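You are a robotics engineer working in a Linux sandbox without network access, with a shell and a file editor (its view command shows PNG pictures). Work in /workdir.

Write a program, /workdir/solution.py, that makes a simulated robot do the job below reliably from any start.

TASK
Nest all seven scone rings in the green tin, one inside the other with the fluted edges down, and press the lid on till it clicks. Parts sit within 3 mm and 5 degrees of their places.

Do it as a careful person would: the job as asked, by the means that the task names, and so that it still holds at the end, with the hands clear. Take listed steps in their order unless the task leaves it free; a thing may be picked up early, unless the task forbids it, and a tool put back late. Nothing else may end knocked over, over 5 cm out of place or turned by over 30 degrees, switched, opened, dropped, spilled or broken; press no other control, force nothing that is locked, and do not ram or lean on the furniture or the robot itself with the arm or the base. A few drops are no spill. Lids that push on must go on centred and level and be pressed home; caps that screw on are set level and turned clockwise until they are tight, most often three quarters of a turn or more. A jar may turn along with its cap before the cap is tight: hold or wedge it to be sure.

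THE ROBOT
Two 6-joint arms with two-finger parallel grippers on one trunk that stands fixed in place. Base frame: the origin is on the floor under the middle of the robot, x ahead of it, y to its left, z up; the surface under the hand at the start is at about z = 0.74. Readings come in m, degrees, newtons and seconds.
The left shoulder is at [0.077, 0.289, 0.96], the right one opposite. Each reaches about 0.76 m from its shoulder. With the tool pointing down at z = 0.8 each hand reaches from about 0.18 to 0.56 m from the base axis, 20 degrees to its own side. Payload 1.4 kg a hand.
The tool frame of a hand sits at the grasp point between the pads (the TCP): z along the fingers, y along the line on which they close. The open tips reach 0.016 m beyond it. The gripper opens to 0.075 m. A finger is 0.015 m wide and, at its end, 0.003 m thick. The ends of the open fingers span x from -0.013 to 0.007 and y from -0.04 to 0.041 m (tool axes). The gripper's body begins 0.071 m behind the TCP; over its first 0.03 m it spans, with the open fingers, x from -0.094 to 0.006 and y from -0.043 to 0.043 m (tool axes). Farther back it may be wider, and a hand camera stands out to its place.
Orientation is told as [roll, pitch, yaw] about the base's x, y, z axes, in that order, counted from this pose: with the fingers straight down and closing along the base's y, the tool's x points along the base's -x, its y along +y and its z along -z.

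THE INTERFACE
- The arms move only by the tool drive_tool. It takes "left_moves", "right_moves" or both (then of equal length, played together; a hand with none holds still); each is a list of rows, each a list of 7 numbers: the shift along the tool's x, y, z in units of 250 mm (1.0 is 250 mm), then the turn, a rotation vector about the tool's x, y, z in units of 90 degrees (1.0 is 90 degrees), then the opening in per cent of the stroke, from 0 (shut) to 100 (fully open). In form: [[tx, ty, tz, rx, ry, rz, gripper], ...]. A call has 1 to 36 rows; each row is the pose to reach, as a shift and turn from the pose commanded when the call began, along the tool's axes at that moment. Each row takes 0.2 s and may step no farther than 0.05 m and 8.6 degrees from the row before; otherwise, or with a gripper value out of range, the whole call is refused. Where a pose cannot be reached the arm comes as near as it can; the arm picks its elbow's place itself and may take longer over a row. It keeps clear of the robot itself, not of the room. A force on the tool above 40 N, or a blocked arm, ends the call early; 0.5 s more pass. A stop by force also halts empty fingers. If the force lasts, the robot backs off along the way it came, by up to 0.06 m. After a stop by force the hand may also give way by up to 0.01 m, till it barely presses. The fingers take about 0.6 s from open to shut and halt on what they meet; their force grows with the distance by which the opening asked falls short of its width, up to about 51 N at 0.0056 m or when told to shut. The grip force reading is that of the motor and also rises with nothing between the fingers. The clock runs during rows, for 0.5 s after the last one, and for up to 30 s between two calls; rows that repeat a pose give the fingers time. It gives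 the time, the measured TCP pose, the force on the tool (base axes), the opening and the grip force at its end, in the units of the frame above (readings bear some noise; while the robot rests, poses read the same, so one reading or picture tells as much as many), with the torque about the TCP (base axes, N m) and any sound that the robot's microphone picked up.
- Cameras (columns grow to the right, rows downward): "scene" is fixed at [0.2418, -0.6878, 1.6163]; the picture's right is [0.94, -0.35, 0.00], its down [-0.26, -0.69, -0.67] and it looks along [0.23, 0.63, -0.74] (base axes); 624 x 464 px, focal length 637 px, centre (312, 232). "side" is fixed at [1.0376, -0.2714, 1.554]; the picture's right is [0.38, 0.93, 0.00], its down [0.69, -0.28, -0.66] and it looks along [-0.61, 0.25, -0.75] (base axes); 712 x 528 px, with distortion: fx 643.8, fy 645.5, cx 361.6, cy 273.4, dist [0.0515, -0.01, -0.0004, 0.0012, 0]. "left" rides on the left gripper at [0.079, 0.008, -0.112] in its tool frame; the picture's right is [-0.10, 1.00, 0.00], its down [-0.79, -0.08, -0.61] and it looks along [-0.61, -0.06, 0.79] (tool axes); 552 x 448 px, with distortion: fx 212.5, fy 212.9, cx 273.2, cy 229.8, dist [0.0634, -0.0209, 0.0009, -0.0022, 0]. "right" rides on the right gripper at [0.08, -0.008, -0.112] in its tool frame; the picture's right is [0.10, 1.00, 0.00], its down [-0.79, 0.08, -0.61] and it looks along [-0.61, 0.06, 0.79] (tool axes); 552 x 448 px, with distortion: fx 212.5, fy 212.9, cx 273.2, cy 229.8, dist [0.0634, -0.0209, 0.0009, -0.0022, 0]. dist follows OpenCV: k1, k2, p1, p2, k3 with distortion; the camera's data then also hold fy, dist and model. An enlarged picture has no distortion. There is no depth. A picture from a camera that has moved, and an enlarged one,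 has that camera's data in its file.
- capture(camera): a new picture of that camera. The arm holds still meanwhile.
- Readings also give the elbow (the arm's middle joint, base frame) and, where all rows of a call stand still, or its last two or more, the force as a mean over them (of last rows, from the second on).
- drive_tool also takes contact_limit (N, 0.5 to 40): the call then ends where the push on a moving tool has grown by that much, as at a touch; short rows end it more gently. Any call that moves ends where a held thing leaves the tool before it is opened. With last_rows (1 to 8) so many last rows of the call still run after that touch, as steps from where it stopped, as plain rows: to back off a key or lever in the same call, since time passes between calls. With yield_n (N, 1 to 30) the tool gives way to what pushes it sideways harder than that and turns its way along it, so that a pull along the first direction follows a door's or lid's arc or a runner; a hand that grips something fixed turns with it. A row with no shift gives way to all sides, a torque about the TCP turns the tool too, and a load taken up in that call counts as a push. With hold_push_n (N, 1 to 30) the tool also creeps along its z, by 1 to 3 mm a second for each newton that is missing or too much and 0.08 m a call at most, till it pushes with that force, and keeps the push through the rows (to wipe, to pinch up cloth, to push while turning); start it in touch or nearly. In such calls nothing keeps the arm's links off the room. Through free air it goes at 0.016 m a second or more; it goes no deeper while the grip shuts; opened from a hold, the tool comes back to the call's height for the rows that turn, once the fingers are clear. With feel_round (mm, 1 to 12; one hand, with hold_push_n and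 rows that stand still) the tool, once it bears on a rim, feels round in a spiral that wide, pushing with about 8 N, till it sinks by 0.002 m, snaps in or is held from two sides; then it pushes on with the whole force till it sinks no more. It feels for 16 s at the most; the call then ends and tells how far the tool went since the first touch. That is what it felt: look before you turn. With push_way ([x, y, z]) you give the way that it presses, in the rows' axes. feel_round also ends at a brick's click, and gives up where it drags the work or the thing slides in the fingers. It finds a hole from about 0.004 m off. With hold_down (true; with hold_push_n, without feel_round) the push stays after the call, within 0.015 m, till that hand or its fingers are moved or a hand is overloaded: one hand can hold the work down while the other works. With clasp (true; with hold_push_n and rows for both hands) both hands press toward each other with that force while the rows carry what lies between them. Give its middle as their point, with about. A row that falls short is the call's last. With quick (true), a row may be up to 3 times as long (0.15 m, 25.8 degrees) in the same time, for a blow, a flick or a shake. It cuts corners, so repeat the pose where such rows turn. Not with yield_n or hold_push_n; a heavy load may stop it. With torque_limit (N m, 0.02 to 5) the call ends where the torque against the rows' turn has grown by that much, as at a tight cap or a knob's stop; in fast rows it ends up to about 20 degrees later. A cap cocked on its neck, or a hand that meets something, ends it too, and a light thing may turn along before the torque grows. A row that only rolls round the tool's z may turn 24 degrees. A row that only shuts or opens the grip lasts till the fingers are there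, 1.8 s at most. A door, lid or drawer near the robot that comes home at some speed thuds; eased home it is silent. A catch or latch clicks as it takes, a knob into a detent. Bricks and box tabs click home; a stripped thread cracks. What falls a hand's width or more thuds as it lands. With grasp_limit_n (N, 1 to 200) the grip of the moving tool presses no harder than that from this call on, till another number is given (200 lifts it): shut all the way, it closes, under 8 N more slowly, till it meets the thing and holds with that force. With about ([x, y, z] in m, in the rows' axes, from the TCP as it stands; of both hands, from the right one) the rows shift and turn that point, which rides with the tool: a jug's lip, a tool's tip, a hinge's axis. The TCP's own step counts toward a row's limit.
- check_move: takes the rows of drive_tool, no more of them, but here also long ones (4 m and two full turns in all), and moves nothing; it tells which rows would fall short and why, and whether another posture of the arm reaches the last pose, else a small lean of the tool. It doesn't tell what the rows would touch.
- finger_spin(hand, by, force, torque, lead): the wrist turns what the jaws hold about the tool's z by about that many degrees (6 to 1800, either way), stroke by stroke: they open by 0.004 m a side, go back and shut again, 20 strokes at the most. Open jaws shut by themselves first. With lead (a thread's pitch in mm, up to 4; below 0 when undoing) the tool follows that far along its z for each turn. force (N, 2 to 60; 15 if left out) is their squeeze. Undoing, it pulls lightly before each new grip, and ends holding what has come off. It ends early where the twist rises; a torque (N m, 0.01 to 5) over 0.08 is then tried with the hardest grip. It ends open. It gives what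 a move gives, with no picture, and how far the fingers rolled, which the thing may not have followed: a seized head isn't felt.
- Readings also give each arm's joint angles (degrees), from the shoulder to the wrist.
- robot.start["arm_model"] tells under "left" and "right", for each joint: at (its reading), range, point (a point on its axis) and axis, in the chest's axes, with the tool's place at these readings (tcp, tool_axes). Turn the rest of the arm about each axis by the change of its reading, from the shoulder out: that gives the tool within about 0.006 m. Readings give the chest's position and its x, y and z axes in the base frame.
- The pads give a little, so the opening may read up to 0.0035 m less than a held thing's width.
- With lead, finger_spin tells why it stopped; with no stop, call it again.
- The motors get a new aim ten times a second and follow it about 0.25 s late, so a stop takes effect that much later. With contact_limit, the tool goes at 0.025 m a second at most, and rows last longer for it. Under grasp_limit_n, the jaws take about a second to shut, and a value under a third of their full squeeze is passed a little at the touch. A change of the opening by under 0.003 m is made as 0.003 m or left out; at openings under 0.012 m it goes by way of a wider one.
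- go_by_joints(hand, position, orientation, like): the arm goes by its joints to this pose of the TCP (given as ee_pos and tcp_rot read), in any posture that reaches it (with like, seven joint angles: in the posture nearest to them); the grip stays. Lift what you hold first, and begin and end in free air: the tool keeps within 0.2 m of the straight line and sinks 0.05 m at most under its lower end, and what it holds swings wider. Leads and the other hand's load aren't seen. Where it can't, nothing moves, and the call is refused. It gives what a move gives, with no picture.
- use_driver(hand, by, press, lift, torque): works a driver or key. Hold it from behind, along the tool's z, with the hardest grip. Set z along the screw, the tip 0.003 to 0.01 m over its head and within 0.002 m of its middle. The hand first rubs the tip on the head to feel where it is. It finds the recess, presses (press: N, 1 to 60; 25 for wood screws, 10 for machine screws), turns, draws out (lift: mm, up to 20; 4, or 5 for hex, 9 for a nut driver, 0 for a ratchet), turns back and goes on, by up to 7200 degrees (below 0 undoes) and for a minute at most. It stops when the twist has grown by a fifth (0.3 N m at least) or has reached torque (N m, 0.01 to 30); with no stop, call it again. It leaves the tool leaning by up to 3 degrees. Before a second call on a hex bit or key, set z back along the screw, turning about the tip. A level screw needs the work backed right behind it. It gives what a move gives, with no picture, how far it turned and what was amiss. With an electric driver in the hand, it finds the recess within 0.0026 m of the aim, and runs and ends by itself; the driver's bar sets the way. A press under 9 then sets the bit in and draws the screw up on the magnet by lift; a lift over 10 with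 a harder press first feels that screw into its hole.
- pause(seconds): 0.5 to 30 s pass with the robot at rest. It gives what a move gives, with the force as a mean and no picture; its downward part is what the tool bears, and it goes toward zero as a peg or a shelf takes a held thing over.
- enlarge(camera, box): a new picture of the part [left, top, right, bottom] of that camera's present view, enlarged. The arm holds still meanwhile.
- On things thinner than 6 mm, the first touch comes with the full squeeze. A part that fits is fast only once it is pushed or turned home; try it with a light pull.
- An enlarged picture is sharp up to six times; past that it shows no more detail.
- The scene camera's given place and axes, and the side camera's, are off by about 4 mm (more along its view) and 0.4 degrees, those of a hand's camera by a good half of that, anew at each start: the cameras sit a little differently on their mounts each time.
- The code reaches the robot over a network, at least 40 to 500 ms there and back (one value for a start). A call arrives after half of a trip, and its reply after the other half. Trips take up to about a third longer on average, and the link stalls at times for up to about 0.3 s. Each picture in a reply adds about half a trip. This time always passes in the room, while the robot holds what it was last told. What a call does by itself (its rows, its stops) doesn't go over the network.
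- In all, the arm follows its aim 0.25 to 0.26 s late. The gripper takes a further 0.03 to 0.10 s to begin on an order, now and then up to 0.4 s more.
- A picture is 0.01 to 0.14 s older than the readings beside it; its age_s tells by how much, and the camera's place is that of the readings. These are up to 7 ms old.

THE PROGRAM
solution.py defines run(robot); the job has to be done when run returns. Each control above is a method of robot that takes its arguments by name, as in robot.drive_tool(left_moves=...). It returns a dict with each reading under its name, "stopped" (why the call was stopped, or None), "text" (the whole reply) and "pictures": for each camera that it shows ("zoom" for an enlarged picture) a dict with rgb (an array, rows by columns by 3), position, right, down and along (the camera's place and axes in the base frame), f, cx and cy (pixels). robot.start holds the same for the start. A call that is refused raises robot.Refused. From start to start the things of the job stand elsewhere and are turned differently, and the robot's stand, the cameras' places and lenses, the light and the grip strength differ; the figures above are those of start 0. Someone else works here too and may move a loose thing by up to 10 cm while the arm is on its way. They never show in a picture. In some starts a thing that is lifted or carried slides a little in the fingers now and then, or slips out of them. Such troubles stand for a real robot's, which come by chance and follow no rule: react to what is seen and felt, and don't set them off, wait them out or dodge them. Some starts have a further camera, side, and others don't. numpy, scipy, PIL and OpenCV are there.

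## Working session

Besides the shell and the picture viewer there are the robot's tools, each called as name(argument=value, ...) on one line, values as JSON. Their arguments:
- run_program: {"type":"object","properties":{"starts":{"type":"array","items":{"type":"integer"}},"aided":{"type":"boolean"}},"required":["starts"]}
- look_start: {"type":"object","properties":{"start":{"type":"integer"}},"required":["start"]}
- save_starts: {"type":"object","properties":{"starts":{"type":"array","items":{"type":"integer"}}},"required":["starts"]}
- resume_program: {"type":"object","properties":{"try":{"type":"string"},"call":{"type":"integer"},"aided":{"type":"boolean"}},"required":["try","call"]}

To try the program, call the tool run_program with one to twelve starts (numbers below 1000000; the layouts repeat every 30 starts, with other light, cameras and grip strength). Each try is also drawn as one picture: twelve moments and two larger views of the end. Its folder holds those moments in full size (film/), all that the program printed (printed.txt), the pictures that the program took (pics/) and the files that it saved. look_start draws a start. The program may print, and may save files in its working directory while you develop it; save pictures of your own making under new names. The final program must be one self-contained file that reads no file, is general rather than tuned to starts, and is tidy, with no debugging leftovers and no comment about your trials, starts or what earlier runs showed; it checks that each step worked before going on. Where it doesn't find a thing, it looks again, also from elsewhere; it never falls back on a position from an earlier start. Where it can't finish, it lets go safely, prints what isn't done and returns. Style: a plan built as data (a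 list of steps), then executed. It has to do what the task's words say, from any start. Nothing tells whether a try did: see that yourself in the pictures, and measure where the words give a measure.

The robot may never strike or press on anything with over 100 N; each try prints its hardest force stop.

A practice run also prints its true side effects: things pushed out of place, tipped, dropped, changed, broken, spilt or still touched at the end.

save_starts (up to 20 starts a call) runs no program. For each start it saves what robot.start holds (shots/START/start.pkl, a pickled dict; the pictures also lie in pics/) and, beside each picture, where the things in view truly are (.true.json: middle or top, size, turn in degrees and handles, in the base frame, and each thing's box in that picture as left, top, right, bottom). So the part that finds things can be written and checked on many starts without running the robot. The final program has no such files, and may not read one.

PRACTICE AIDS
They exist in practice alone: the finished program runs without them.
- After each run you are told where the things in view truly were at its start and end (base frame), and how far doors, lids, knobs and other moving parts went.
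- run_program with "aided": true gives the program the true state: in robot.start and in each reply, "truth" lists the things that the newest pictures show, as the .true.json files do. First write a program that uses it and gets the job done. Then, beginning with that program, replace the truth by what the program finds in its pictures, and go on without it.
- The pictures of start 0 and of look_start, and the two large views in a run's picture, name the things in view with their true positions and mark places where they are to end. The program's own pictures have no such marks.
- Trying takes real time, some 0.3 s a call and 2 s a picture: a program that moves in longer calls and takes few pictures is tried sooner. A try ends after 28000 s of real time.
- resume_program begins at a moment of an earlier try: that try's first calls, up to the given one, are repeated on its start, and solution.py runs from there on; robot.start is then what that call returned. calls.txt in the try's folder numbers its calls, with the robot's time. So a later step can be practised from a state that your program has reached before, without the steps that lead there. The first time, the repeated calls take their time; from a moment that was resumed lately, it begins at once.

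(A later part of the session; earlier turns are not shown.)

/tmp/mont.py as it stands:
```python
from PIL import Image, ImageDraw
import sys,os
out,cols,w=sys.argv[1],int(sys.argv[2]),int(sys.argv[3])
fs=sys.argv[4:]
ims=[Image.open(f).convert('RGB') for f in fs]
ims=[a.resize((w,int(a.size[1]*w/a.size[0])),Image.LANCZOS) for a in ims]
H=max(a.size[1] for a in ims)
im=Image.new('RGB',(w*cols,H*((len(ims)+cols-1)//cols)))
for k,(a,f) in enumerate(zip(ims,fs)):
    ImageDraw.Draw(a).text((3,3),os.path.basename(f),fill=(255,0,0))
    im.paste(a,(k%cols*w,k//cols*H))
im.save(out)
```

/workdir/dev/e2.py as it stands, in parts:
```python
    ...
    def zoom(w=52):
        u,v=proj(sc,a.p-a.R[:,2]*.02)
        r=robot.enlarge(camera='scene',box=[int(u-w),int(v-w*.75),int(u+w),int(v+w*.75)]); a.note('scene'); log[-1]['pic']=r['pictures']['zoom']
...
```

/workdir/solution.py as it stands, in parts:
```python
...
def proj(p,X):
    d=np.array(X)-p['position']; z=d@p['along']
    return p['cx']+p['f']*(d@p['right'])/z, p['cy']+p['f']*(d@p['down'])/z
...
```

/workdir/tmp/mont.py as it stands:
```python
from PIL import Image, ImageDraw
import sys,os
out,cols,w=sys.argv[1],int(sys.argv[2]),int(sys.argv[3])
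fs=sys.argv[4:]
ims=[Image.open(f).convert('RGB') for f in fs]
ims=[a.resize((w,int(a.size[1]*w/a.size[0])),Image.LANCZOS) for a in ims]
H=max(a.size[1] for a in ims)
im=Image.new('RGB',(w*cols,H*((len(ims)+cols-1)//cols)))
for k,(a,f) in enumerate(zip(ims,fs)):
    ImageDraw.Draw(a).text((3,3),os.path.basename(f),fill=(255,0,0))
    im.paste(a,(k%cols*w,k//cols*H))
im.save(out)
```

```bash
cd /workdir; mkdir -p src
cat > src/10_geo.py <<'E'
"""Nests seven scone rings in their tin, the largest first, and presses the lid on.

Lengths are in metres and angles in radians unless a name says otherwise. A pose is a 4 x 4 matrix in the base frame.
"""
import itertools
from dataclasses import dataclass

import cv2
import numpy as np
from scipy import ndimage

MM = 0.001
DEG = np.pi / 180
UP = np.array([0.0, 0.0, 1.0])
TABLE = 0.74

# The fingers, in tool axes: where they end, their edge that faces the camera, and how they grow from the tip up.
TIP_Z = 16 * MM
FINGER_FRONT = 6.5 * MM
FINGER_HEIGHTS = np.array([0.0, 26.7, 72.0]) * MM
FINGER_THICKNESS = np.array([2.95, 7.65, 27.0]) * MM
FINGER_BACK = np.array([-6.6, -28.1, -72.0]) * MM
STROKE = 75 * MM


# ------------------------------------------------------------------------------------------------------- geometry

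def turn(vector):
    return cv2.Rodrigues(np.array(vector, float))[0]


def turn_vector(rotation):
    return cv2.Rodrigues(np.ascontiguousarray(rotation))[0].ravel()


def frame(position, rotation=np.eye(3)):
    pose = np.eye(4)
    pose[:3, :3], pose[:3, 3] = rotation, position
    return pose


def moved(pose, shift, vector=(0, 0, 0)):
    """The pose shifted, and turned about its own origin, both along the base axes."""
    return frame(pose[:3, 3] + shift, turn(vector) @ pose[:3, :3])


def difference(goal, pose):
    """The shift and the turn that take the pose to the goal."""
    return np.r_[goal[:3, 3] - pose[:3, 3], turn_vector(goal[:3, :3] @ pose[:3, :3].T)]


def apply(pose, points):
    return points @ pose[:3, :3].T + pose[:3, 3]


def inverse(pose):
    return frame(-pose[:3, :3].T @ pose[:3, 3], pose[:3, :3].T)


def tool_axes(yaw, pitch=0.0, roll=0.0):
    return turn([0, 0, yaw]) @ turn([0, pitch, 0]) @ turn([roll, 0, 0]) @ np.diag([-1.0, 1.0, -1.0])


def bearing(vector):
    return np.arctan2(vector[1], vector[0])


def toward(angle):
    return np.array([np.cos(angle), np.sin(angle)])


def length(vector):
    return np.linalg.norm(vector, axis=-1)


def circle(radius, z=0.0, count=96):
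    angles = np.arange(count) * 2 * np.pi / count
    return np.c_[radius * toward(angles).T, np.full(count, z)]


def finger_section(height):
    """A finger's thickness and the x of its far edge at this height over its tip."""
    return np.interp(height, FINGER_HEIGHTS, FINGER_THICKNESS), np.interp(height, FINGER_HEIGHTS, FINGER_BACK)


def finger_corners(gap, side, heights):
    return np.array([[x, side * (gap / 2 + y), TIP_Z - height] for height in heights
                     for thickness, back in [finger_section(height)] for x in (FINGER_FRONT, back) for y in (0, thickness)])


E
cat > src/20_vision.py <<'E'
# --------------------------------------------------------------------------------------------------------- vision

RIM = 1 * MM
PROFILE_STEP = 0.25 * MM


def soft(value, half):
    return value / (np.abs(value) + half)


def edge_response(kind, slope):
    """How much an outline of this kind shows. slope(d) gives brightness and greenness steps d further out."""
    if kind == "ring":
        inner, outer = soft(slope(-RIM)[..., 0], 0.25), -soft(slope(RIM)[..., 0], 0.25)
        return (np.maximum(inner, -0.4 * inner) + np.maximum(outer, -0.4 * outer)) / 2
    here = slope(0)
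    bright, green = soft(here[..., 0], 0.25), soft(here[..., 1], 0.1)
    if kind == "tin":
        return 0.7 * np.maximum(green, 0) + 0.3 * np.abs(bright)
    if kind == "lid":
        return 0.5 * np.maximum(-green, 0) + 0.5 * np.maximum(bright, -0.4 * bright)
    return 0.6 * np.maximum(bright, -0.4 * bright) + 0.4 * np.maximum(green, 0)


def camera_pose(picture):
    u, _, vt = np.linalg.svd(np.c_[picture["right"], picture["down"], picture["along"]])
    return frame(picture["position"], u @ vt)


class View:
    """A picture with its camera's pose; a hand's picture also has the tool's pose at that moment."""

    def __init__(self, picture, pose=None, tool=None):
        self.picture, self.tool = picture, tool
        self.pose = camera_pose(picture) if pose is None else pose
        logs = np.log(picture["rgb"].astype(np.float32) + 20)
        self.layers = np.dstack([logs.mean(2), logs[..., 1] - logs[..., 0], logs[..., 1] - logs[..., 2]])
        self.clear = np.zeros(logs.shape[:2], np.uint8)
        self.clear[3:-3, 3:-3] = 1

    def depth(self, points):
        return np.maximum((points - self.pose[:3, 3]) @ self.pose[:3, 2], 2 * MM)

    def project(self, points):
        picture = self.picture
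        x, y = np.moveaxis((points - self.pose[:3, 3]) @ self.pose[:3, :2], -1, 0) / self.depth(points)
        if "dist" in picture:
            k1, k2, p1, p2, _ = picture["dist"]
            r = np.minimum(x * x + y * y, 3.0)
            k = 1 + k1 * r + k2 * r * r
            x, y = x * k + 2 * p1 * x * y + p2 * (r + 2 * x * x), y * k + p1 * (r + 2 * y * y) + 2 * p2 * x * y
        return np.stack([picture["cx"] + picture["f"] * x, picture["cy"] + picture.get("fy", picture["f"]) * y], -1) - 0.5

    def sample(self, pixels):
        return cv2.remap(self.layers, pixels.astype(np.float32), None, cv2.INTER_LINEAR, borderMode=cv2.BORDER_REPLICATE)

    def shows(self, pixels):
        return cv2.remap(self.clear, np.atleast_2d(pixels)[None].astype(np.float32) if pixels.ndim == 2
                         else pixels.astype(np.float32), None, cv2.INTER_NEAREST).reshape(pixels.shape[:-1]) > 0

    def cover(self, corners, margin=1.2 * MM):
        """Marks what the convex body with these corners hides."""
        hull = cv2.convexHull(np.clip(self.project(corners), -3e4, 3e4).round().astype(np.int32))
        width = 1 + 2 * round(margin * self.picture["f"] / self.depth(corners).max())
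        cv2.fillConvexPoly(self.clear, hull, 0)
        cv2.polylines(self.clear, [hull], True, 0, width)

    def cover_gripper(self, gap):
        for side, heights in itertools.product((1, -1), (FINGER_HEIGHTS[:2], FINGER_HEIGHTS[1:])):
            self.cover(apply(self.tool, finger_corners(gap, side, heights)))
        reach = 36 * MM + gap / 2
        self.cover(apply(self.tool, np.array(list(itertools.product((-0.094, 0.008), (-reach, reach), (-0.056, -0.15))))))

    def across(self, kind, points, reach):
        """The response along the normals of an outline, whose points run anticlockwise as the camera sees them."""
        pixels = self.project(points)
        along = np.gradient(pixels, axis=0)
        along /= length(along)[:, None] + 1e-9
        outward = np.c_[-along[:, 1], along[:, 0]]
        scale = self.picture["f"] / self.depth(points)
        steps = round((reach + 3 * MM) / PROFILE_STEP)
        offsets = np.arange(-steps, steps + 1) * PROFILE_STEP
        rays = pixels[:, None] + outward[:, None] * np.outer(scale, offsets)[..., None]
        profiles = sum(self.sample(rays + k * along[:, None]) for k in (-1.5, 0, 1.5)) / 3
        blur = max(1.0, 0.6 / np.median(scale) / PROFILE_STEP)
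        slopes = ndimage.gaussian_filter1d(profiles, blur, axis=1, order=1, mode="nearest") * blur * 2.5
        response = edge_response(kind, lambda d: np.roll(slopes, -round(d / PROFILE_STEP), axis=1))
        return pixels, outward / scale[:, None], offsets, response

    def support(self, kind, points):
        """The mean response on the part of an outline that is in view, and how large that part is."""
        pixels, _, offsets, response = self.across(kind, points, 0)
        seen = self.shows(pixels)
        return response[:, np.abs(offsets) < 0.4 * MM].max(1) @ seen / max(seen.sum(), 12), seen.mean()

    def fit(self, kinds, outlines, guess, covariance, windows=(2.5, 1.5, 1, 1)):
        """Bends outlines(x) onto the picture's edges, from a Gaussian prior on x; returns the posterior."""
        x, prior = np.array(guess, float), np.linalg.inv(covariance)
        for window in np.array(windows) * MM:
            varied = [outlines(x + 1e-5 * unit) for unit in np.eye(len(x))]
            rows, misses, weights = [], [], []
            for index, (kind, points) in enumerate(zip(kinds, outlines(x))):
                pixels, normals, offsets, response = self.across(kind, points, window)
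                best = (response * np.exp(-0.5 * (offsets / window) ** 2) * (np.abs(offsets) < 1.3 * window)).argmax(1)
                before, peak, after = (response[np.arange(len(best)), np.clip(best + k, 0, len(offsets) - 1)] for k in (-1, 0, 1))
                fraction = np.clip(0.5 * (before - after) / np.minimum(before - 2 * peak + after, -1e-6), -1, 1)
                others = self.project(np.array([other[index] for other in varied]))
                rows.append(np.sum((others - pixels) * normals, -1).T / 1e-5)
                misses.append(offsets[best] + fraction * PROFILE_STEP)
                weights.append(self.shows(pixels) * np.clip((peak - 0.08) / 0.4, 0, 1))
            rows, misses, weights = np.vstack(rows), np.concatenate(misses), np.concatenate(weights)
            step = np.zeros(len(x))
            for scale in (1.0, 0.6, 0.4, 0.3, 0.3):
                trust = weights / (1 + ((misses - rows @ step) / (scale * window)) ** 2) ** 2 / (0.5 * MM) ** 2
                information = rows.T @ (rows * trust[:, None]) + prior
                step = np.linalg.solve(information, rows.T @ (trust * misses) - prior @ (x - guess))
            x += step
        return x, np.linalg.inv(information)

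    def flatten(self, plane, half, cell):
        """The picture as seen square on to a plane, around that plane's origin, and where it is in view."""
        axis = np.arange(-round(half / cell), round(half / cell) + 1) * cell
        points = apply(plane, np.dstack([*np.meshgrid(axis, axis), np.zeros((len(axis),) * 2)]))
        pixels = self.project(points)
        return self.sample(pixels), self.shows(pixels) & (self.depth(points) > 0.05), axis

    def circles(self, kind, radii, plane, half, cell=0.5 * MM, count=3):
        """For each radius the likeliest circles of this kind in a plane: lists of (score, centre)."""
        pad = int((max(radii) + 2 * RIM) / cell) + 2
        layers, seen, axis = self.flatten(plane, half + pad * cell, cell)
        blur = max(0.8, 0.6 * self.depth(plane[:3, 3]) / self.picture["f"] / cell)
        dx, dy = (ndimage.gaussian_filter(layers[..., :2], (blur, blur, 0), order=order) * blur * 2.5
                  for order in ((0, 1, 0), (1, 0, 0)))

        def shifted(image, offset):
            matrix = np.float32([[1, 0, offset[0] / cell], [0, 1, offset[1] / cell]])
            return cv2.warpAffine(image, matrix, image.shape[1::-1], flags=cv2.INTER_LINEAR | cv2.WARP_INVERSE_MAP)

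        size = len(axis) - 2 * pad
        sums, counts = np.zeros((2, len(radii), size, size), np.float32)
        for angle in np.arange(48) * np.pi / 24:
            c, s = toward(angle).astype(np.float32)
            slope = dx * c + dy * s
            response = edge_response(kind, lambda d: shifted(slope, d * toward(angle)) if d else slope)
            response = (response - 0.6 * np.abs(soft(dy[..., 0] * c - dx[..., 0] * s, 0.25))) * seen
            for index, radius in enumerate(radii):
                i, j = np.round(pad + radius * toward(angle) / cell).astype(int)
                sums[index] += response[j:j + size, i:i + size]
                counts[index] += seen[j:j + size, i:i + size]
        found = []
        for scores in sums / np.sqrt(48 * np.maximum(counts, 24)):
            rows, columns = np.nonzero(scores == cv2.dilate(scores, np.ones((9, 9), np.uint8)))
            best = np.argsort(-scores[rows, columns])[:count]
            found.append([(float(scores[r, c]), apply(plane, np.array([axis[c + pad], axis[r + pad], 0])))
                          for r, c in zip(rows[best], columns[best])])
        return found


def finger_outlines(gap):
    """The edges of the open fingers that stand out against the table, in tool axes."""
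    outlines = []
    for side in (1, -1):
        def point(height, back, outer):
            thickness, far = finger_section(height)
            return np.array([far if back else FINGER_FRONT, side * (gap / 2 + (thickness if outer else 0.025 * height)), TIP_Z - height])
        tip = np.linspace(point(0, False, True), point(0, False, False), 9)[3:7]
        edges = [np.linspace(point(56 * MM, False, True), point(30 * MM, False, True), 12),
                 np.linspace(point(24 * MM, False, True), point(2 * MM, False, True), 14), tip,
                 np.linspace(point(0, False, False), point(0, True, False), 8)[1:-1],
                 np.linspace(point(3 * MM, True, False), point(26 * MM, True, False), 12)]
        outlines += [edge[::side] for edge in edges]
    return outlines


E
cat > src/30_arm.py <<'E'
# ----------------------------------------------------------------------------------------------------------- arms

class Trouble(Exception):
    """A step did not go as planned."""


class Arm:
    """One arm. Its poses are true ones: the readings corrected by the joints' offsets, as far as they are known."""

    def __init__(self, robot, name):
        self.robot, self.name = robot, name
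        start = robot.start
        model = {key: np.array(value) for key, value in start["arm_model"][name].items()}
        chest = frame(start["chest position"], np.array(start["chest axes"]).T)
        self.real = length(model["axis"]) > 0.5
        self.points = apply(chest, model["point"][self.real])
        self.axes = model["axis"][self.real] @ chest[:3, :3].T
        self.limits = model["range"][self.real] * DEG
        self.model_joints = model["at"][self.real] * DEG
        self.model_pose = chest @ frame(model["tcp"], model["tool_axes"].T)
        self.base = self.points[0, :2]
        self.offsets = np.zeros(6)
        self.take(start)
        self.aim, self.opening = self.reading, STROKE
        self.given_mount = inverse(self.reading) @ camera_pose(start["pictures"][name])
        self.mount = self.given_mount

    def chain(self, joints):
        """The tool's pose at these joint angles, and its Jacobian."""
        motion, axes, points = np.eye(4), [], []
        for axis, point, angle in zip(self.axes, self.points, joints - self.model_joints):
            axes.append(motion[:3, :3] @ axis)
            points.append(apply(motion, point))
            rotation = turn(axis * angle)
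            motion = motion @ frame(point - rotation @ point, rotation)
        pose = motion @ self.model_pose
        return pose, np.c_[np.cross(axes, pose[:3, 3] - np.array(points)), axes].T

    def solve(self, pose):
        """The joint angles with the elbow up that give this true pose, or None."""
        joints = np.array([0, 40, 80, 55, 90, 0]) * DEG
        joints[0] = bearing(pose[:2, 3] - self.base) * np.sign(self.axes[0, 2])
        for _ in range(25):
            reached, jacobian = self.chain(joints + self.offsets)
            miss = difference(pose, reached)
            if length(miss) < 0.5 * MM:
                return joints
            step = np.linalg.solve(jacobian.T @ jacobian + 1e-5 * np.eye(6), jacobian.T @ miss)
            joints = np.clip(joints + step / max(1, 2 * np.abs(step).max()), *self.limits.T)
            joints[2] = max(joints[2], STRAIGHT_ELBOW + 4 * DEG)
        return None

    def error(self, joints, offsets=None):
        """The motion that takes a read pose to the true one."""
        return self.chain(joints + (self.offsets if offsets is None else offsets))[0] @ inverse(self.chain(joints)[0])

    @property
    def pose(self):
        return self.error(self.joints) @ self.reading

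    def take(self, reply):
        roll, pitch, yaw = np.array(reply[self.name + "_tcp_rot"]) * DEG
        self.reading = frame(reply[self.name + "_ee_pos"], tool_axes(yaw, pitch, roll))
        self.joints = np.array(reply[self.name + "_joint angles"])[self.real] * DEG
        self.gap = reply[self.name + "_finger_gap"]
        self.reply = reply

    def drive(self, aims, opening=None, **options):
        """Plays aims for the readings, one a row; returns why the arm stopped early, or None."""
        self.opening = self.opening if opening is None else float(np.clip(opening, 0, STROKE))
        for first in range(0, len(aims), 36):
            part = aims[first:first + 36]
            steps = [inverse(self.aim) @ aim for aim in part]
            rows = [[*step[:3, 3] / 0.25, *turn_vector(step[:3, :3]) / (90 * DEG), 100 * self.opening / STROKE] for step in steps]
            self.take(self.robot.drive_tool(**{self.name + "_moves": np.array(rows).tolist()}, **options))
            self.aim = part[-1]
            if self.reply["stopped"]:
                self.aim = self.reading
                return self.reply["stopped"]
        return None

    def route(self, poses, pace):
        """Aims that swing about the arm's base from the present aim through these true poses."""
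        aims = [self.aim]
        for pose in poses:
            joints = self.solve(pose)
            start, end = aims[-1], inverse(self.error(self.joints if joints is None else joints)) @ pose
            swing = bearing(end[:2, 3] - self.base) - bearing(start[:2, 3] - self.base)

            def swung(aim, angle):
                centre = np.r_[self.base, 0]
                return frame(centre, turn(UP * angle)) @ frame(-centre) @ aim

            rest = difference(swung(end, -swing), start)
            distance = length(rest[:3]) + abs(swing) * length(np.array([start[:2, 3], end[:2, 3]]) - self.base).max()
            count = int(max(distance / pace, (length(rest[3:]) + abs(swing)) / (8 * DEG))) + 1
            aims += [swung(moved(start, rest[:3] * share, rest[3:] * share), swing * share) for share in np.arange(1, count + 1) / count]
        return aims[1:]

    def go(self, *poses, opening=None, pace=0.04, **options):
        aims = self.route(poses, pace)
        return self.drive(aims + aims[-1:], opening, **options)

    def grip(self, opening, **options):
        return self.drive([self.aim] * 2, opening, **options)

    def settle(self, goal, sideways=1 * MM, upward=1 * MM, tries=10):
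        """Edges the tool onto a pose close by, against the joints' friction."""
        for _ in range(tries):
            miss = difference(goal, self.pose)
            if length(miss[:2]) < sideways and abs(miss[2]) < upward:
                return True
            aim = moved(self.aim, 0.8 * miss[:3], 0.5 * miss[3:])
            if length(aim[:3, 3] - self.reading[:3, 3]) > 15 * MM or self.drive([aim]):
                return False
        return False

    def look(self, points=None):
        """A picture from the hand, enlarged around the given points if there are any."""
        if points is None:
            picture = self.robot.capture(camera=self.name)["pictures"][self.name]
        else:
            whole = View(self.robot.start["pictures"][self.name], self.pose @ self.mount)
            picture = enlarged(self.robot, self.name, whole, points)
        tool = self.error(self.joints) @ camera_pose(picture) @ inverse(self.given_mount)
        return View(picture, tool @ self.mount, tool)


STRAIGHT_ELBOW = 14 * DEG


def enlarged(robot, camera, whole, points):
    """An enlarged picture that holds these points, which the view `whole` of that camera locates."""
    size = np.array(whole.clear.shape[::-1])
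    pixels = np.clip(whole.project(points), 0, size)
    half = size * np.clip(np.max(np.ptp(pixels, axis=0) / size), 1 / 5, 1) / 2
    middle = np.clip((pixels.min(0) + pixels.max(0)) / 2, half, size - half)
    box = np.r_[middle - half, middle + half].round().astype(int).tolist()
    return robot.enlarge(camera=camera, box=box)["pictures"]["zoom"]


E
cat > dev/x_common.py <<'E'
# ---- experiment helpers
import pickle
np.set_printoptions(precision=1,suppress=True,linewidth=200)
def things(truth):
    th={}
    for t in truth or []:
        if 'scone ring' in t['name']: th[int(round(max(t['size'][:2])*100))*10]=t
        elif t['name']=='green ring tin': th['tin']=t
        elif t['name']=='green tin lid': th['lid']=t
    return th
NPIC=[0]
def draw(view,outlines,tag):
    im=view.picture['rgb'].copy()
    im[view.clear==0]=im[view.clear==0]*.7+np.array([0,0,60])
    for X in outlines:
        for u,w in view.project(X)[::2]:
            if abs(u)<3000 and abs(w)<3000: cv2.circle(im,(int(round(u)),int(round(w))),1,(255,0,0),-1)
    NPIC[0]+=1; cv2.imwrite('dbg_%03d_%s.png'%(NPIC[0],tag),im[...,::-1])
def shape(k): return ('tin',circle(.050,.04)) if k=='tin' else ('ring',circle(k/2000-RIM,.031))
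def calibrate_mount(arm):
    O=finger_outlines(arm.gap); view=arm.look(apply(arm.pose,np.vstack(O))*1.0+0)
    f=lambda x:[apply(view.tool@frame(-x[:3],turn(x[3:])),o) for o in O]
    x,c=view.fit(['finger']*len(O),f,np.zeros(6),np.diag([.004]*3+[.003]*3)**2,(8,5,3,2,1,.7,.7))
    print('mount',x[:3]*1000,x[3:]/DEG,[round(view.support('finger',o)[0],2) for o in f(x)]); draw(view,f(x),'fing')
    arm.mount=inverse(frame(-x[:3],turn(x[3:])))@arm.mount
def calibrate(arm,th,poses):
    cov=np.eye(6)*(2.5*DEG)**2; ks=[k for k in th if k!='lid']
    O=[shape(k)[1]+np.r_[th[k]['centre'][:2],TABLE] for k in ks]; kinds=[shape(k)[0] for k in ks]
    for n,pose in enumerate(poses):
        arm.go(pose,opening=0 if n else STROKE)
        if n==0: calibrate_mount(arm); arm.grip(0)
        view=arm.look(); view.cover_gripper(arm.gap)
        read=inverse(arm.error(arm.joints))@view.tool
        def f(x):
            T=view.tool@inverse(moved(arm.error(arm.joints,x[:6])@read,x[6:9],x[9:12])); return [apply(T,o) for o in O]
        C=np.zeros((12,12)); C[:6,:6]=cov; C[6:,6:]=np.diag([.001]*3+[.25*DEG]*3)**2
        x0=np.r_[arm.offsets,np.zeros(6)]; rng=np.random.default_rng(0); best=None
        for t in range(14 if n==0 else 1):
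            g=x0.copy()
            if t:
                J=arm.chain(arm.joints)[1]; g[:6]=np.linalg.solve(J,np.r_[0,0,0,rng.normal(0,2.2*DEG,3)])
            x,c=view.fit(kinds,f,g,C,(12,8,5,3,2,1.5)); sc=sum(a*b for a,b in (view.support(k,o) for k,o in zip(kinds,f(x))))
            if best is None or sc>best[0]: best=sc,x,c
        sc,x,c=best; draw(view,f(x),'cal'); arm.offsets=x[:6]; cov=c[:6,:6]
        print('cal',round(sc,2),x[:6]/DEG,x[6:9]*1000,x[9:]/DEG)
def sight(view,k,foot,half=.012,sz=.003,st=.5*DEG):
    kind,O=shape(k); top=O[0,2]; O=O-UP*top
    s,c=view.circles(kind,[O[0,0]],moved(foot,foot[:3,2]*top),half)[0][0]
    P=lambda x: frame(c+x[:3],turn([x[3],x[4],0])@foot[:3,:3])
    x,cov=view.fit([kind],lambda x:[apply(P(x),O)],np.zeros(5),np.diag([.005,.005,sz,st,st])**2)
    sup=view.support(kind,apply(P(x),O))
    return P(x)@frame(-UP*top),sup,apply(P(x),O)
def tilt(P): return np.array([P[0,2],P[1,2]])/DEG
E
cat > dev/e3.py <<'E'
def run(robot):
    th=things(robot.start['truth']); A={h:Arm(robot,h) for h in ('left','right')}
    a=A['left']; b=A['right']
    def P(x,y,z,dy=0,arm=a): return frame([x,y,z],tool_axes(bearing(np.array([x,y])-arm.base)+dy*DEG))
    calibrate(a,th,[P(.36,.08,.95),P(.40,.05,.88,45),P(.42,.08,.88,-45)])
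    def truth(k):
        t=things(a.reply.get('truth')).get(k); return t and (t['centre'],t['tilt'],t['foot_top_z'])
    for k,h in ((80,.015),(60,.015),(30,.008)):
        foot=frame(np.r_[th[k]['centre'][:2],TABLE])
        t,back=finger_section(h); xc=(FINGER_FRONT+back)/2; w=(FINGER_FRONT-back)/2
        gap=2*(np.sqrt((k/2000-.002)**2-w*w)-t)
        def tool(foot,up): 
            T=P(*foot[:2,3],foot[2,3]+.032-h+TIP_Z+up); return T@frame([-xc,0,0])
        a.go(moved(tool(foot,0),UP*.06),tool(foot,h+.012),opening=max(gap-.012,0))
        def see(tag,foot,**kw):
            v=a.look(circle(k/2000+.02,.03)+foot[:3,3]); v.cover_gripper(a.gap); F,sup,O=sight(v,k,foot,**kw); draw(v,[O],tag)
            print(tag,k,'foot',F[:3,3]*1000,'tilt',tilt(F),'in tool',(inverse(v.tool)@F)[:3,3]*1000,np.round(sup,2).tolist(),'gap',a.gap,'truth',truth(k),a.reply['left_grip_force']); return F,v
        F,v=see('above',foot)
        a.go(tool(F,0),pace=.01); print('settle',a.settle(tool(F,0)),difference(tool(F,0),a.pose)[:3]*1000)
        F,v=see('in',F)
        print('expected gap',gap, a.grip(gap+.006), a.gap, a.reply['left_grip_force'])
        F,v=see('held',F,st=3*DEG); rel=inverse(v.tool)@F
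        print(a.go(tool(F,.04),pace=.01), a.gap)
        G,v=see('lifted',a.pose@rel,st=3*DEG)
        a.go(tool(F,.003),pace=.01); a.settle(tool(F,0.0005),.0005)
        G,v=see('down',a.pose@rel,st=3*DEG)
        print(a.grip(max(gap-.012,0)))
        G,v=see('released',G)
        a.go(tool(F,.06))
    pickle.dump({h:(A[h].offsets,A[h].mount) for h in A},open('cal.pkl','wb'))
E
cat src/[123]0*.py dev/x_common.py dev/e3.py > solution.py; python3 -c "
import solution as s,pickle,numpy as np,types
r=types.SimpleNamespace(start=pickle.load(open('shots/15/start.pkl','rb')))
for h in ('left','right'):
    a=s.Arm(r,h); print(a.solve(a.reading)/s.DEG,a.joints/s.DEG)
    v=s.View(r.start['pictures'][h],None,a.reading); print([round(v.support('finger',s.apply(a.reading,o))[0],2) for o in s.finger_outlines(.075)])
    O=s.finger_outlines(.075); px,n,_,_=v.across('finger',s.apply(a.reading,O[1]),0); print(px[0],n[0]*1000)
    px,n,_,_=v.across('ring',s.circle(.04,.77)+[.4,.2,0],0); print(np.sum((px-px.mean(0))*n))
"
```

```text
[ 7.9 15.8 90.5 73.7 89.9  7.9] [ 7.9 15.8 90.5 73.7 89.9  7.9]
[np.float64(0.04), np.float64(0.02), np.float64(0.0), np.float64(0.04), np.float64(0.06), np.float64(0.08), np.float64(0.02), np.float64(0.01), np.float64(0.13), np.float64(0.36)]
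[349.3 213.8] [ 0.4 -0.4]
3.804559747876194
[-25.8   5.2 103.5  71.1  90.8 -25.6] [-25.8   5.3 103.4  71.2  90.8 -25.6]
[np.float64(0.04), np.float64(0.18), np.float64(0.01), np.float64(0.13), np.float64(0.44), np.float64(0.04), np.float64(0.09), np.float64(0.01), np.float64(0.1), np.float64(0.18)]
[347.2 226.2] [ 0.5 -0.4]
2.8742787857237184
```

run_program(starts=[15], aided=true)

```text
start 15: the program ran to its end; ended at 72 s after 71 calls; force stops 0; side effects: none; picture: runs/007_start15/film.png
truly, at the start (base frame, m): green ring tin middle [0.495, -0.06, 0.76], turned -173.0 degrees; fluted scone ring middle [0.322, -0.025, 0.756], turned -63.0 degrees; fluted scone ring middle [0.517, 0.061, 0.756], turned 11.0 degrees; fluted scone ring middle [0.383, -0.303, 0.756], turned 15.0 degrees; fluted scone ring middle [0.429, 0.167, 0.756], turned -126.0 degrees; fluted scone ring middle [0.602, 0.064, 0.756], turned 160.0 degrees; fluted scone ring middle [0.324, 0.097, 0.756], turned 6.0 degrees; fluted scone ring middle [0.563, -0.195, 0.756], turned -14.0 degrees; green tin lid middle [0.6, 0.216, 0.757], turned -94.0 degrees; black pivot nut middle [0.421, -0.682, 0.797], turned -90.0 degrees; spare oven door middle [0.497, -0.573, 0.78], turned -90.0 degrees; brass keeper nut middle [0.389, -0.732, 0.8], turned -90.0 degrees; latch keeper middle [0.421, -0.732, 0.784], turned -90.0 degrees; brass keeper nut middle [0.453, -0.732, 0.8], turned -90.0 degrees; new latch middle [0.421, -0.738, 0.799], turned -90.0 degrees
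truly, at the end (base frame, m): green ring tin middle [0.495, -0.06, 0.76], turned -173.0 degrees; fluted scone ring middle [0.315, -0.016, 0.756], turned -65.0 degrees; fluted scone ring middle [0.517, 0.061, 0.756], turned 11.0 degrees; fluted scone ring middle [0.383, -0.303, 0.756], turned 15.0 degrees; fluted scone ring middle [0.428, 0.17, 0.756], turned -126.0 degrees; fluted scone ring middle [0.602, 0.064, 0.756], turned 160.0 degrees; fluted scone ring middle [0.275, 0.164, 0.756], turned 6.0 degrees; fluted scone ring middle [0.563, -0.195, 0.756], turned -14.0 degrees; green tin lid middle [0.6, 0.216, 0.757], turned -94.0 degrees; black pivot nut middle [0.421, -0.682, 0.797], turned -90.0 degrees; spare oven door middle [0.497, -0.573, 0.78], turned -90.0 degrees; brass keeper nut middle [0.389, -0.732, 0.8], turned -90.0 degrees; latch keeper middle [0.421, -0.732, 0.784], turned -90.0 degrees; brass keeper nut middle [0.453, -0.732, 0.8], turned -90.0 degrees; new latch middle [0.421, -0.738, 0.799], turned -90.0 degrees
, 0.772]) 0.1
None 0.0666
lifted 80 foot [324.5  93.8 779.6] tilt [0.1 0.7] in tool [-14.6  -7.2  30.6] [0.03, 0.65] gap 0.0666 truth ([0.275, 0.164, 0.756], 0, [0.74, 0.772]) 0.1
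down 80 foot [322.5 104.8 742.7] tilt [-0.2  0.9] in tool [-5.6  0.2 30.8] [0.07, 0.61] gap 0.0666 truth ([0.275, 0.164, 0.756], 0, [0.74, 0.772]) 0.1
None
released 80 foot [327.9 109.9 742.6] tilt [-0.2  0.9] in tool [-7.   7.5 30.6] [0.07, 0.64] gap 0.0485 truth ([0.275, 0.164, 0.756], 0, [0.74, 0.772]) 0.1
above 60 foot [427.8 166.3 739.8] tilt [-0.1 -0.1] in tool [-6.1 -1.2 63. ] [0.42, 0.78] gap 0.0266 truth ([0.429, 0.167, 0.756], 0, [0.74, 0.772]) 0.0
settle True [-0.  -0.3 -0. ]
in 60 foot [426.5 166.5 743.5] tilt [-0.3 -0.2] in tool [-4.9 -0.7 29.1] [0.42, 0.65] gap 0.0266 truth ([0.429, 0.167, 0.756], 0, [0.74, 0.772]) 0.1
expected gap 0.038839451975080375 None 0.0392 0.1
held 60 foot [427.1 168.5 743.1] tilt [-1.1 -1.6] in tool [-4.8  1.6 29.4] [0.42, 0.5] gap 0.0392 truth ([0.428, 0.168, 0.757], 1, [0.74, 0.773]) 0.1
None 0.0392
lifted 60 foot [425.7 168.8 781.3] tilt [-2.   1.5] in tool [-6.4  0.1 30.1] [0.31, 0.48] gap 0.0392 truth ([0.426, 0.169, 0.795], 1, [0.779, 0.812]) 0.1
down 60 foot [427.5 170.6 747.4] tilt [-1.7 -1.5] in tool [-5.4  1.5 30.1] [0.39, 0.46] gap 0.0394 truth ([0.427, 0.17, 0.761], 1, [0.744, 0.778]) 0.1
None
released 60 foot [426.5 170.3 742.9] tilt [-1.6 -1.6] in tool [-5.1  1.3 35.8] [0.41, 0.69] gap 0.027 truth ([0.428, 0.17, 0.756], 0, [0.74, 0.772]) 0.1
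above 30 foot [321.2 -24.  744.8] tilt [-0.2  0. ] in tool [-0.2  0.7 58.3] [0.43, 0.8] gap 0.0 truth ([0.322, -0.025, 0.756], 0, [0.74, 0.772]) 38.1
settle True [-0.5  0.8  0.6]
in 30 foot [319.3 -19.8 751.3] tilt [-0.2  0. ] in tool [ 2.1  0.9 33. ] [0.4, 0.59] gap 0.0 truth ([0.322, -0.025, 0.756], 0, [0.74, 0.772]) 38.6
expected gap 0.008433222793328973 None 0.0122 0.0
held 30 foot [318.2 -18.6 753.1] tilt [-0.1  0.2] in tool [ 4.7  0.7 30.6] [0.43, 0.47] gap 0.0122 truth ([0.322, -0.025, 0.756], 0, [0.74, 0.772]) 0.0
None 0.0122
lifted 30 foot [313.6 -12.4 796.6] tilt [-0.2  0.9] in tool [ 4.3  0.5 30.6] [0.38, 0.5] gap 0.0122 truth ([0.317, -0.018, 0.8], 1, [0.783, 0.816]) 0.1
down 30 foot [314.2 -11.9 762.2] tilt [-0.6  0.9] in tool [ 4.4  0.6 30.5] [0.39, 0.51] gap 0.0122 truth ([0.318, -0.017, 0.765], 0, [0.749, 0.781]) 0.1
None
released 30 foot [310.9  -9.9 757.3] tilt [-0.6  0.9] in tool [ 7.8 -0.5 35.9] [0.31, 0.77] gap 0.0 truth ([0.315, -0.016, 0.756], 0, [0.74, 0.772]) 38.9
```

```bash
cd /workdir; R=$(ls -d runs/*_start15|tail -1); cat $R/printed.txt; python3 tmp/mont.py tmp/a.png 6 330 $R/dbg_*.png
```

```text
mount [ 8.3  2.4 -5.3] [-0.  0.  0.] [np.float64(0.45), np.float64(0.43), np.float32(0.15), np.float32(0.18), np.float64(0.44), np.float64(0.52), np.float64(0.52), np.float32(0.16), np.float32(0.2), np.float64(0.37)]
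cal 3.14 [ 0.2 -0.9  1.3 -1.7 -0.   2.7] [ 0.2 -0.3  0.2] [0.1 0.1 0. ]
cal 2.61 [ 0.2 -1.1  1.8 -2.   0.1  2.6] [-0.6  0.6 -0.9] [ 0.  -0.1 -0.1]
cal 3.02 [ 0.3 -1.   1.7 -1.9  0.1  2.6] [-0.2  0.1 -0.3] [0.2 0.  0.1]
above 80 foot [319.7 102.3 739.9] tilt [-0. -0.] in tool [ 3.   1.5 63.1] [0.06, 0.85] gap 0.0485 truth ([0.275, 0.164, 0.756], 0, [0.74, 0.772]) 0.2
settle True [ 0.   0.2 -0.7]
in 80 foot [328.  109.6 739.9] tilt [-0. -0.] in tool [-8.1 11.  33.8] [0.07, 0.68] gap 0.0485 truth ([0.275, 0.164, 0.756], 0, [0.74, 0.772]) 0.1
expected gap 0.060527088818870034 None 0.0666 0.1
held 80 foot [323.2 104.4 740.4] tilt [0.1 0.7] in tool [-8.3  2.7 30.8] [0.07, 0.59] gap 0.0666 truth ([0.275, 0.164, 0.756], 0, [0.74, 0.772]) 0.1
None 0.0666
lifted 80 foot [324.5  93.8 779.6] tilt [0.1 0.7] in tool [-14.6  -7.2  30.6] [0.03, 0.65] gap 0.0666 truth ([0.275, 0.164, 0.756], 0, [0.74, 0.772]) 0.1
down 80 foot [322.5 104.8 742.7] tilt [-0.2  0.9] in tool [-5.6  0.2 30.8] [0.07, 0.61] gap 0.0666 truth ([0.275, 0.164, 0.756], 0, [0.74, 0.772]) 0.1
None
released 80 foot [327.9 109.9 742.6] tilt [-0.2  0.9] in tool [-7.   7.5 30.6] [0.07, 0.64] gap 0.0485 truth ([0.275, 0.164, 0.756], 0, [0.74, 0.772]) 0.1
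above 60 foot [427.8 166.3 739.8] tilt [-0.1 -0.1] in tool [-6.1 -1.2 63. ] [0.42, 0.78] gap 0.0266 truth ([0.429, 0.167, 0.756], 0, [0.74, 0.772]) 0.0
settle True [-0.  -0.3 -0. ]
in 60 foot [426.5 166.5 743.5] tilt [-0.3 -0.2] in tool [-4.9 -0.7 29.1] [0.42, 0.65] gap 0.0266 truth ([0.429, 0.167, 0.756], 0, [0.74, 0.772]) 0.1
expected gap 0.038839451975080375 None 0.0392 0.1
held 60 foot [427.1 168.5 743.1] tilt [-1.1 -1.6] in tool [-4.8  1.6 29.4] [0.42, 0.5] gap 0.0392 truth ([0.428, 0.168, 0.757], 1, [0.74, 0.773]) 0.1
None 0.0392
lifted 60 foot [425.7 168.8 781.3] tilt [-2.   1.5] in tool [-6.4  0.1 30.1] [0.31, 0.48] gap 0.0392 truth ([0.426, 0.169, 0.795], 1, [0.779, 0.812]) 0.1
down 60 foot [427.5 170.6 747.4] tilt [-1.7 -1.5] in tool [-5.4  1.5 30.1] [0.39, 0.46] gap 0.0394 truth ([0.427, 0.17, 0.761], 1, [0.744, 0.778]) 0.1
None
released 60 foot [426.5 170.3 742.9] tilt [-1.6 -1.6] in tool [-5.1  1.3 35.8] [0.41, 0.69] gap 0.027 truth ([0.428, 0.17, 0.756], 0, [0.74, 0.772]) 0.1
above 30 foot [321.2 -24.  744.8] tilt [-0.2  0. ] in tool [-0.2  0.7 58.3] [0.43, 0.8] gap 0.0 truth ([0.322, -0.025, 0.756], 0, [0.74, 0.772]) 38.1
settle True [-0.5  0.8  0.6]
in 30 foot [319.3 -19.8 751.3] tilt [-0.2  0. ] in tool [ 2.1  0.9 33. ] [0.4, 0.59] gap 0.0 truth ([0.322, -0.025, 0.756], 0, [0.74, 0.772]) 38.6
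expected gap 0.008433222793328973 None 0.0122 0.0
held 30 foot [318.2 -18.6 753.1] tilt [-0.1  0.2] in tool [ 4.7  0.7 30.6] [0.43, 0.47] gap 0.0122 truth ([0.322, -0.025, 0.756], 0, [0.74, 0.772]) 0.0
None 0.0122
lifted 30 foot [313.6 -12.4 796.6] tilt [-0.2  0.9] in tool [ 4.3  0.5 30.6] [0.38, 0.5] gap 0.0122 truth ([0.317, -0.018, 0.8], 1, [0.783, 0.816]) 0.1
down 30 foot [314.2 -11.9 762.2] tilt [-0.6  0.9] in tool [ 4.4  0.6 30.5] [0.39, 0.51] gap 0.0122 truth ([0.318, -0.017, 0.765], 0, [0.749, 0.781]) 0.1
None
released 30 foot [310.9  -9.9 757.3] tilt [-0.6  0.9] in tool [ 7.8 -0.5 35.9] [0.31, 0.77] gap 0.0 truth ([0.315, -0.016, 0.756], 0, [0.74, 0.772]) 38.9
```

View /workdir/tmp/a.png

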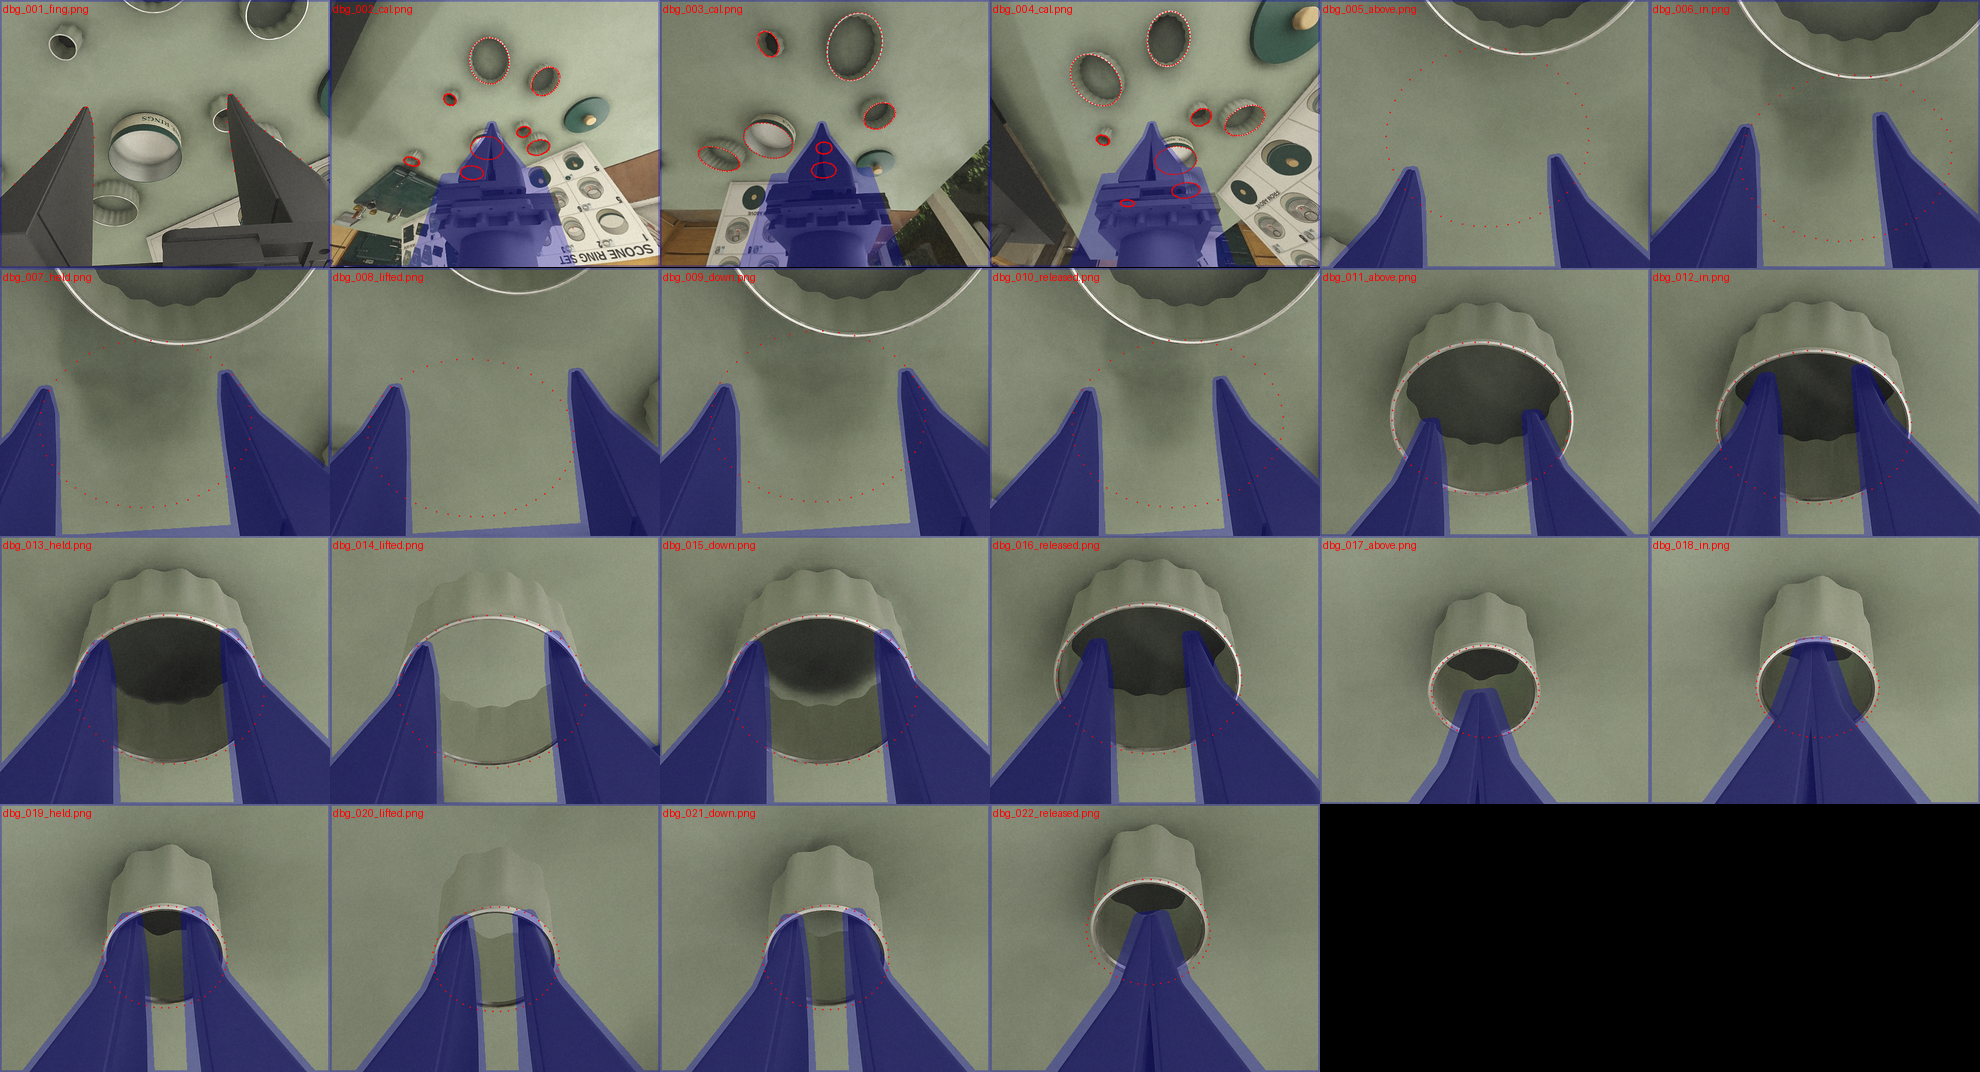

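```bash
cd /workdir; R=runs/007_start15; ls $R/pics | grep zoom.png | tr '\n' ' '; python3 - <<'E'
import cv2,glob,numpy as np
R='runs/007_start15'
z=sorted(glob.glob(R+'/pics/*zoom.png'))
a=[cv2.imread(z[i]) for i in (7,13)]; b=[cv2.imread(glob.glob(R+'/dbg_%03d*'%i)[0]) for i in (11,17)]
f=lambda im,x,y,w,h: cv2.resize(im[y:y+h,x:x+w],(880,int(880*h/w)),interpolation=cv2.INTER_CUBIC)
cv2.imwrite('tmp/a.png',np.hstack([f(b[0],90,100,340,300),f(b[1],140,140,238,210)]))
E
```

```text
002_zoom.png 012_zoom.png 016_zoom.png 018_zoom.png 021_zoom.png 025_zoom.png 027_zoom.png 031_zoom.png 036_zoom.png 039_zoom.png 041_zoom.png 054_zoom.png 056_zoom.png 060_zoom.png 064_zoom.png 066_zoom.png 069_zoom.png 079_zoom.png 081_zoom.png 
```

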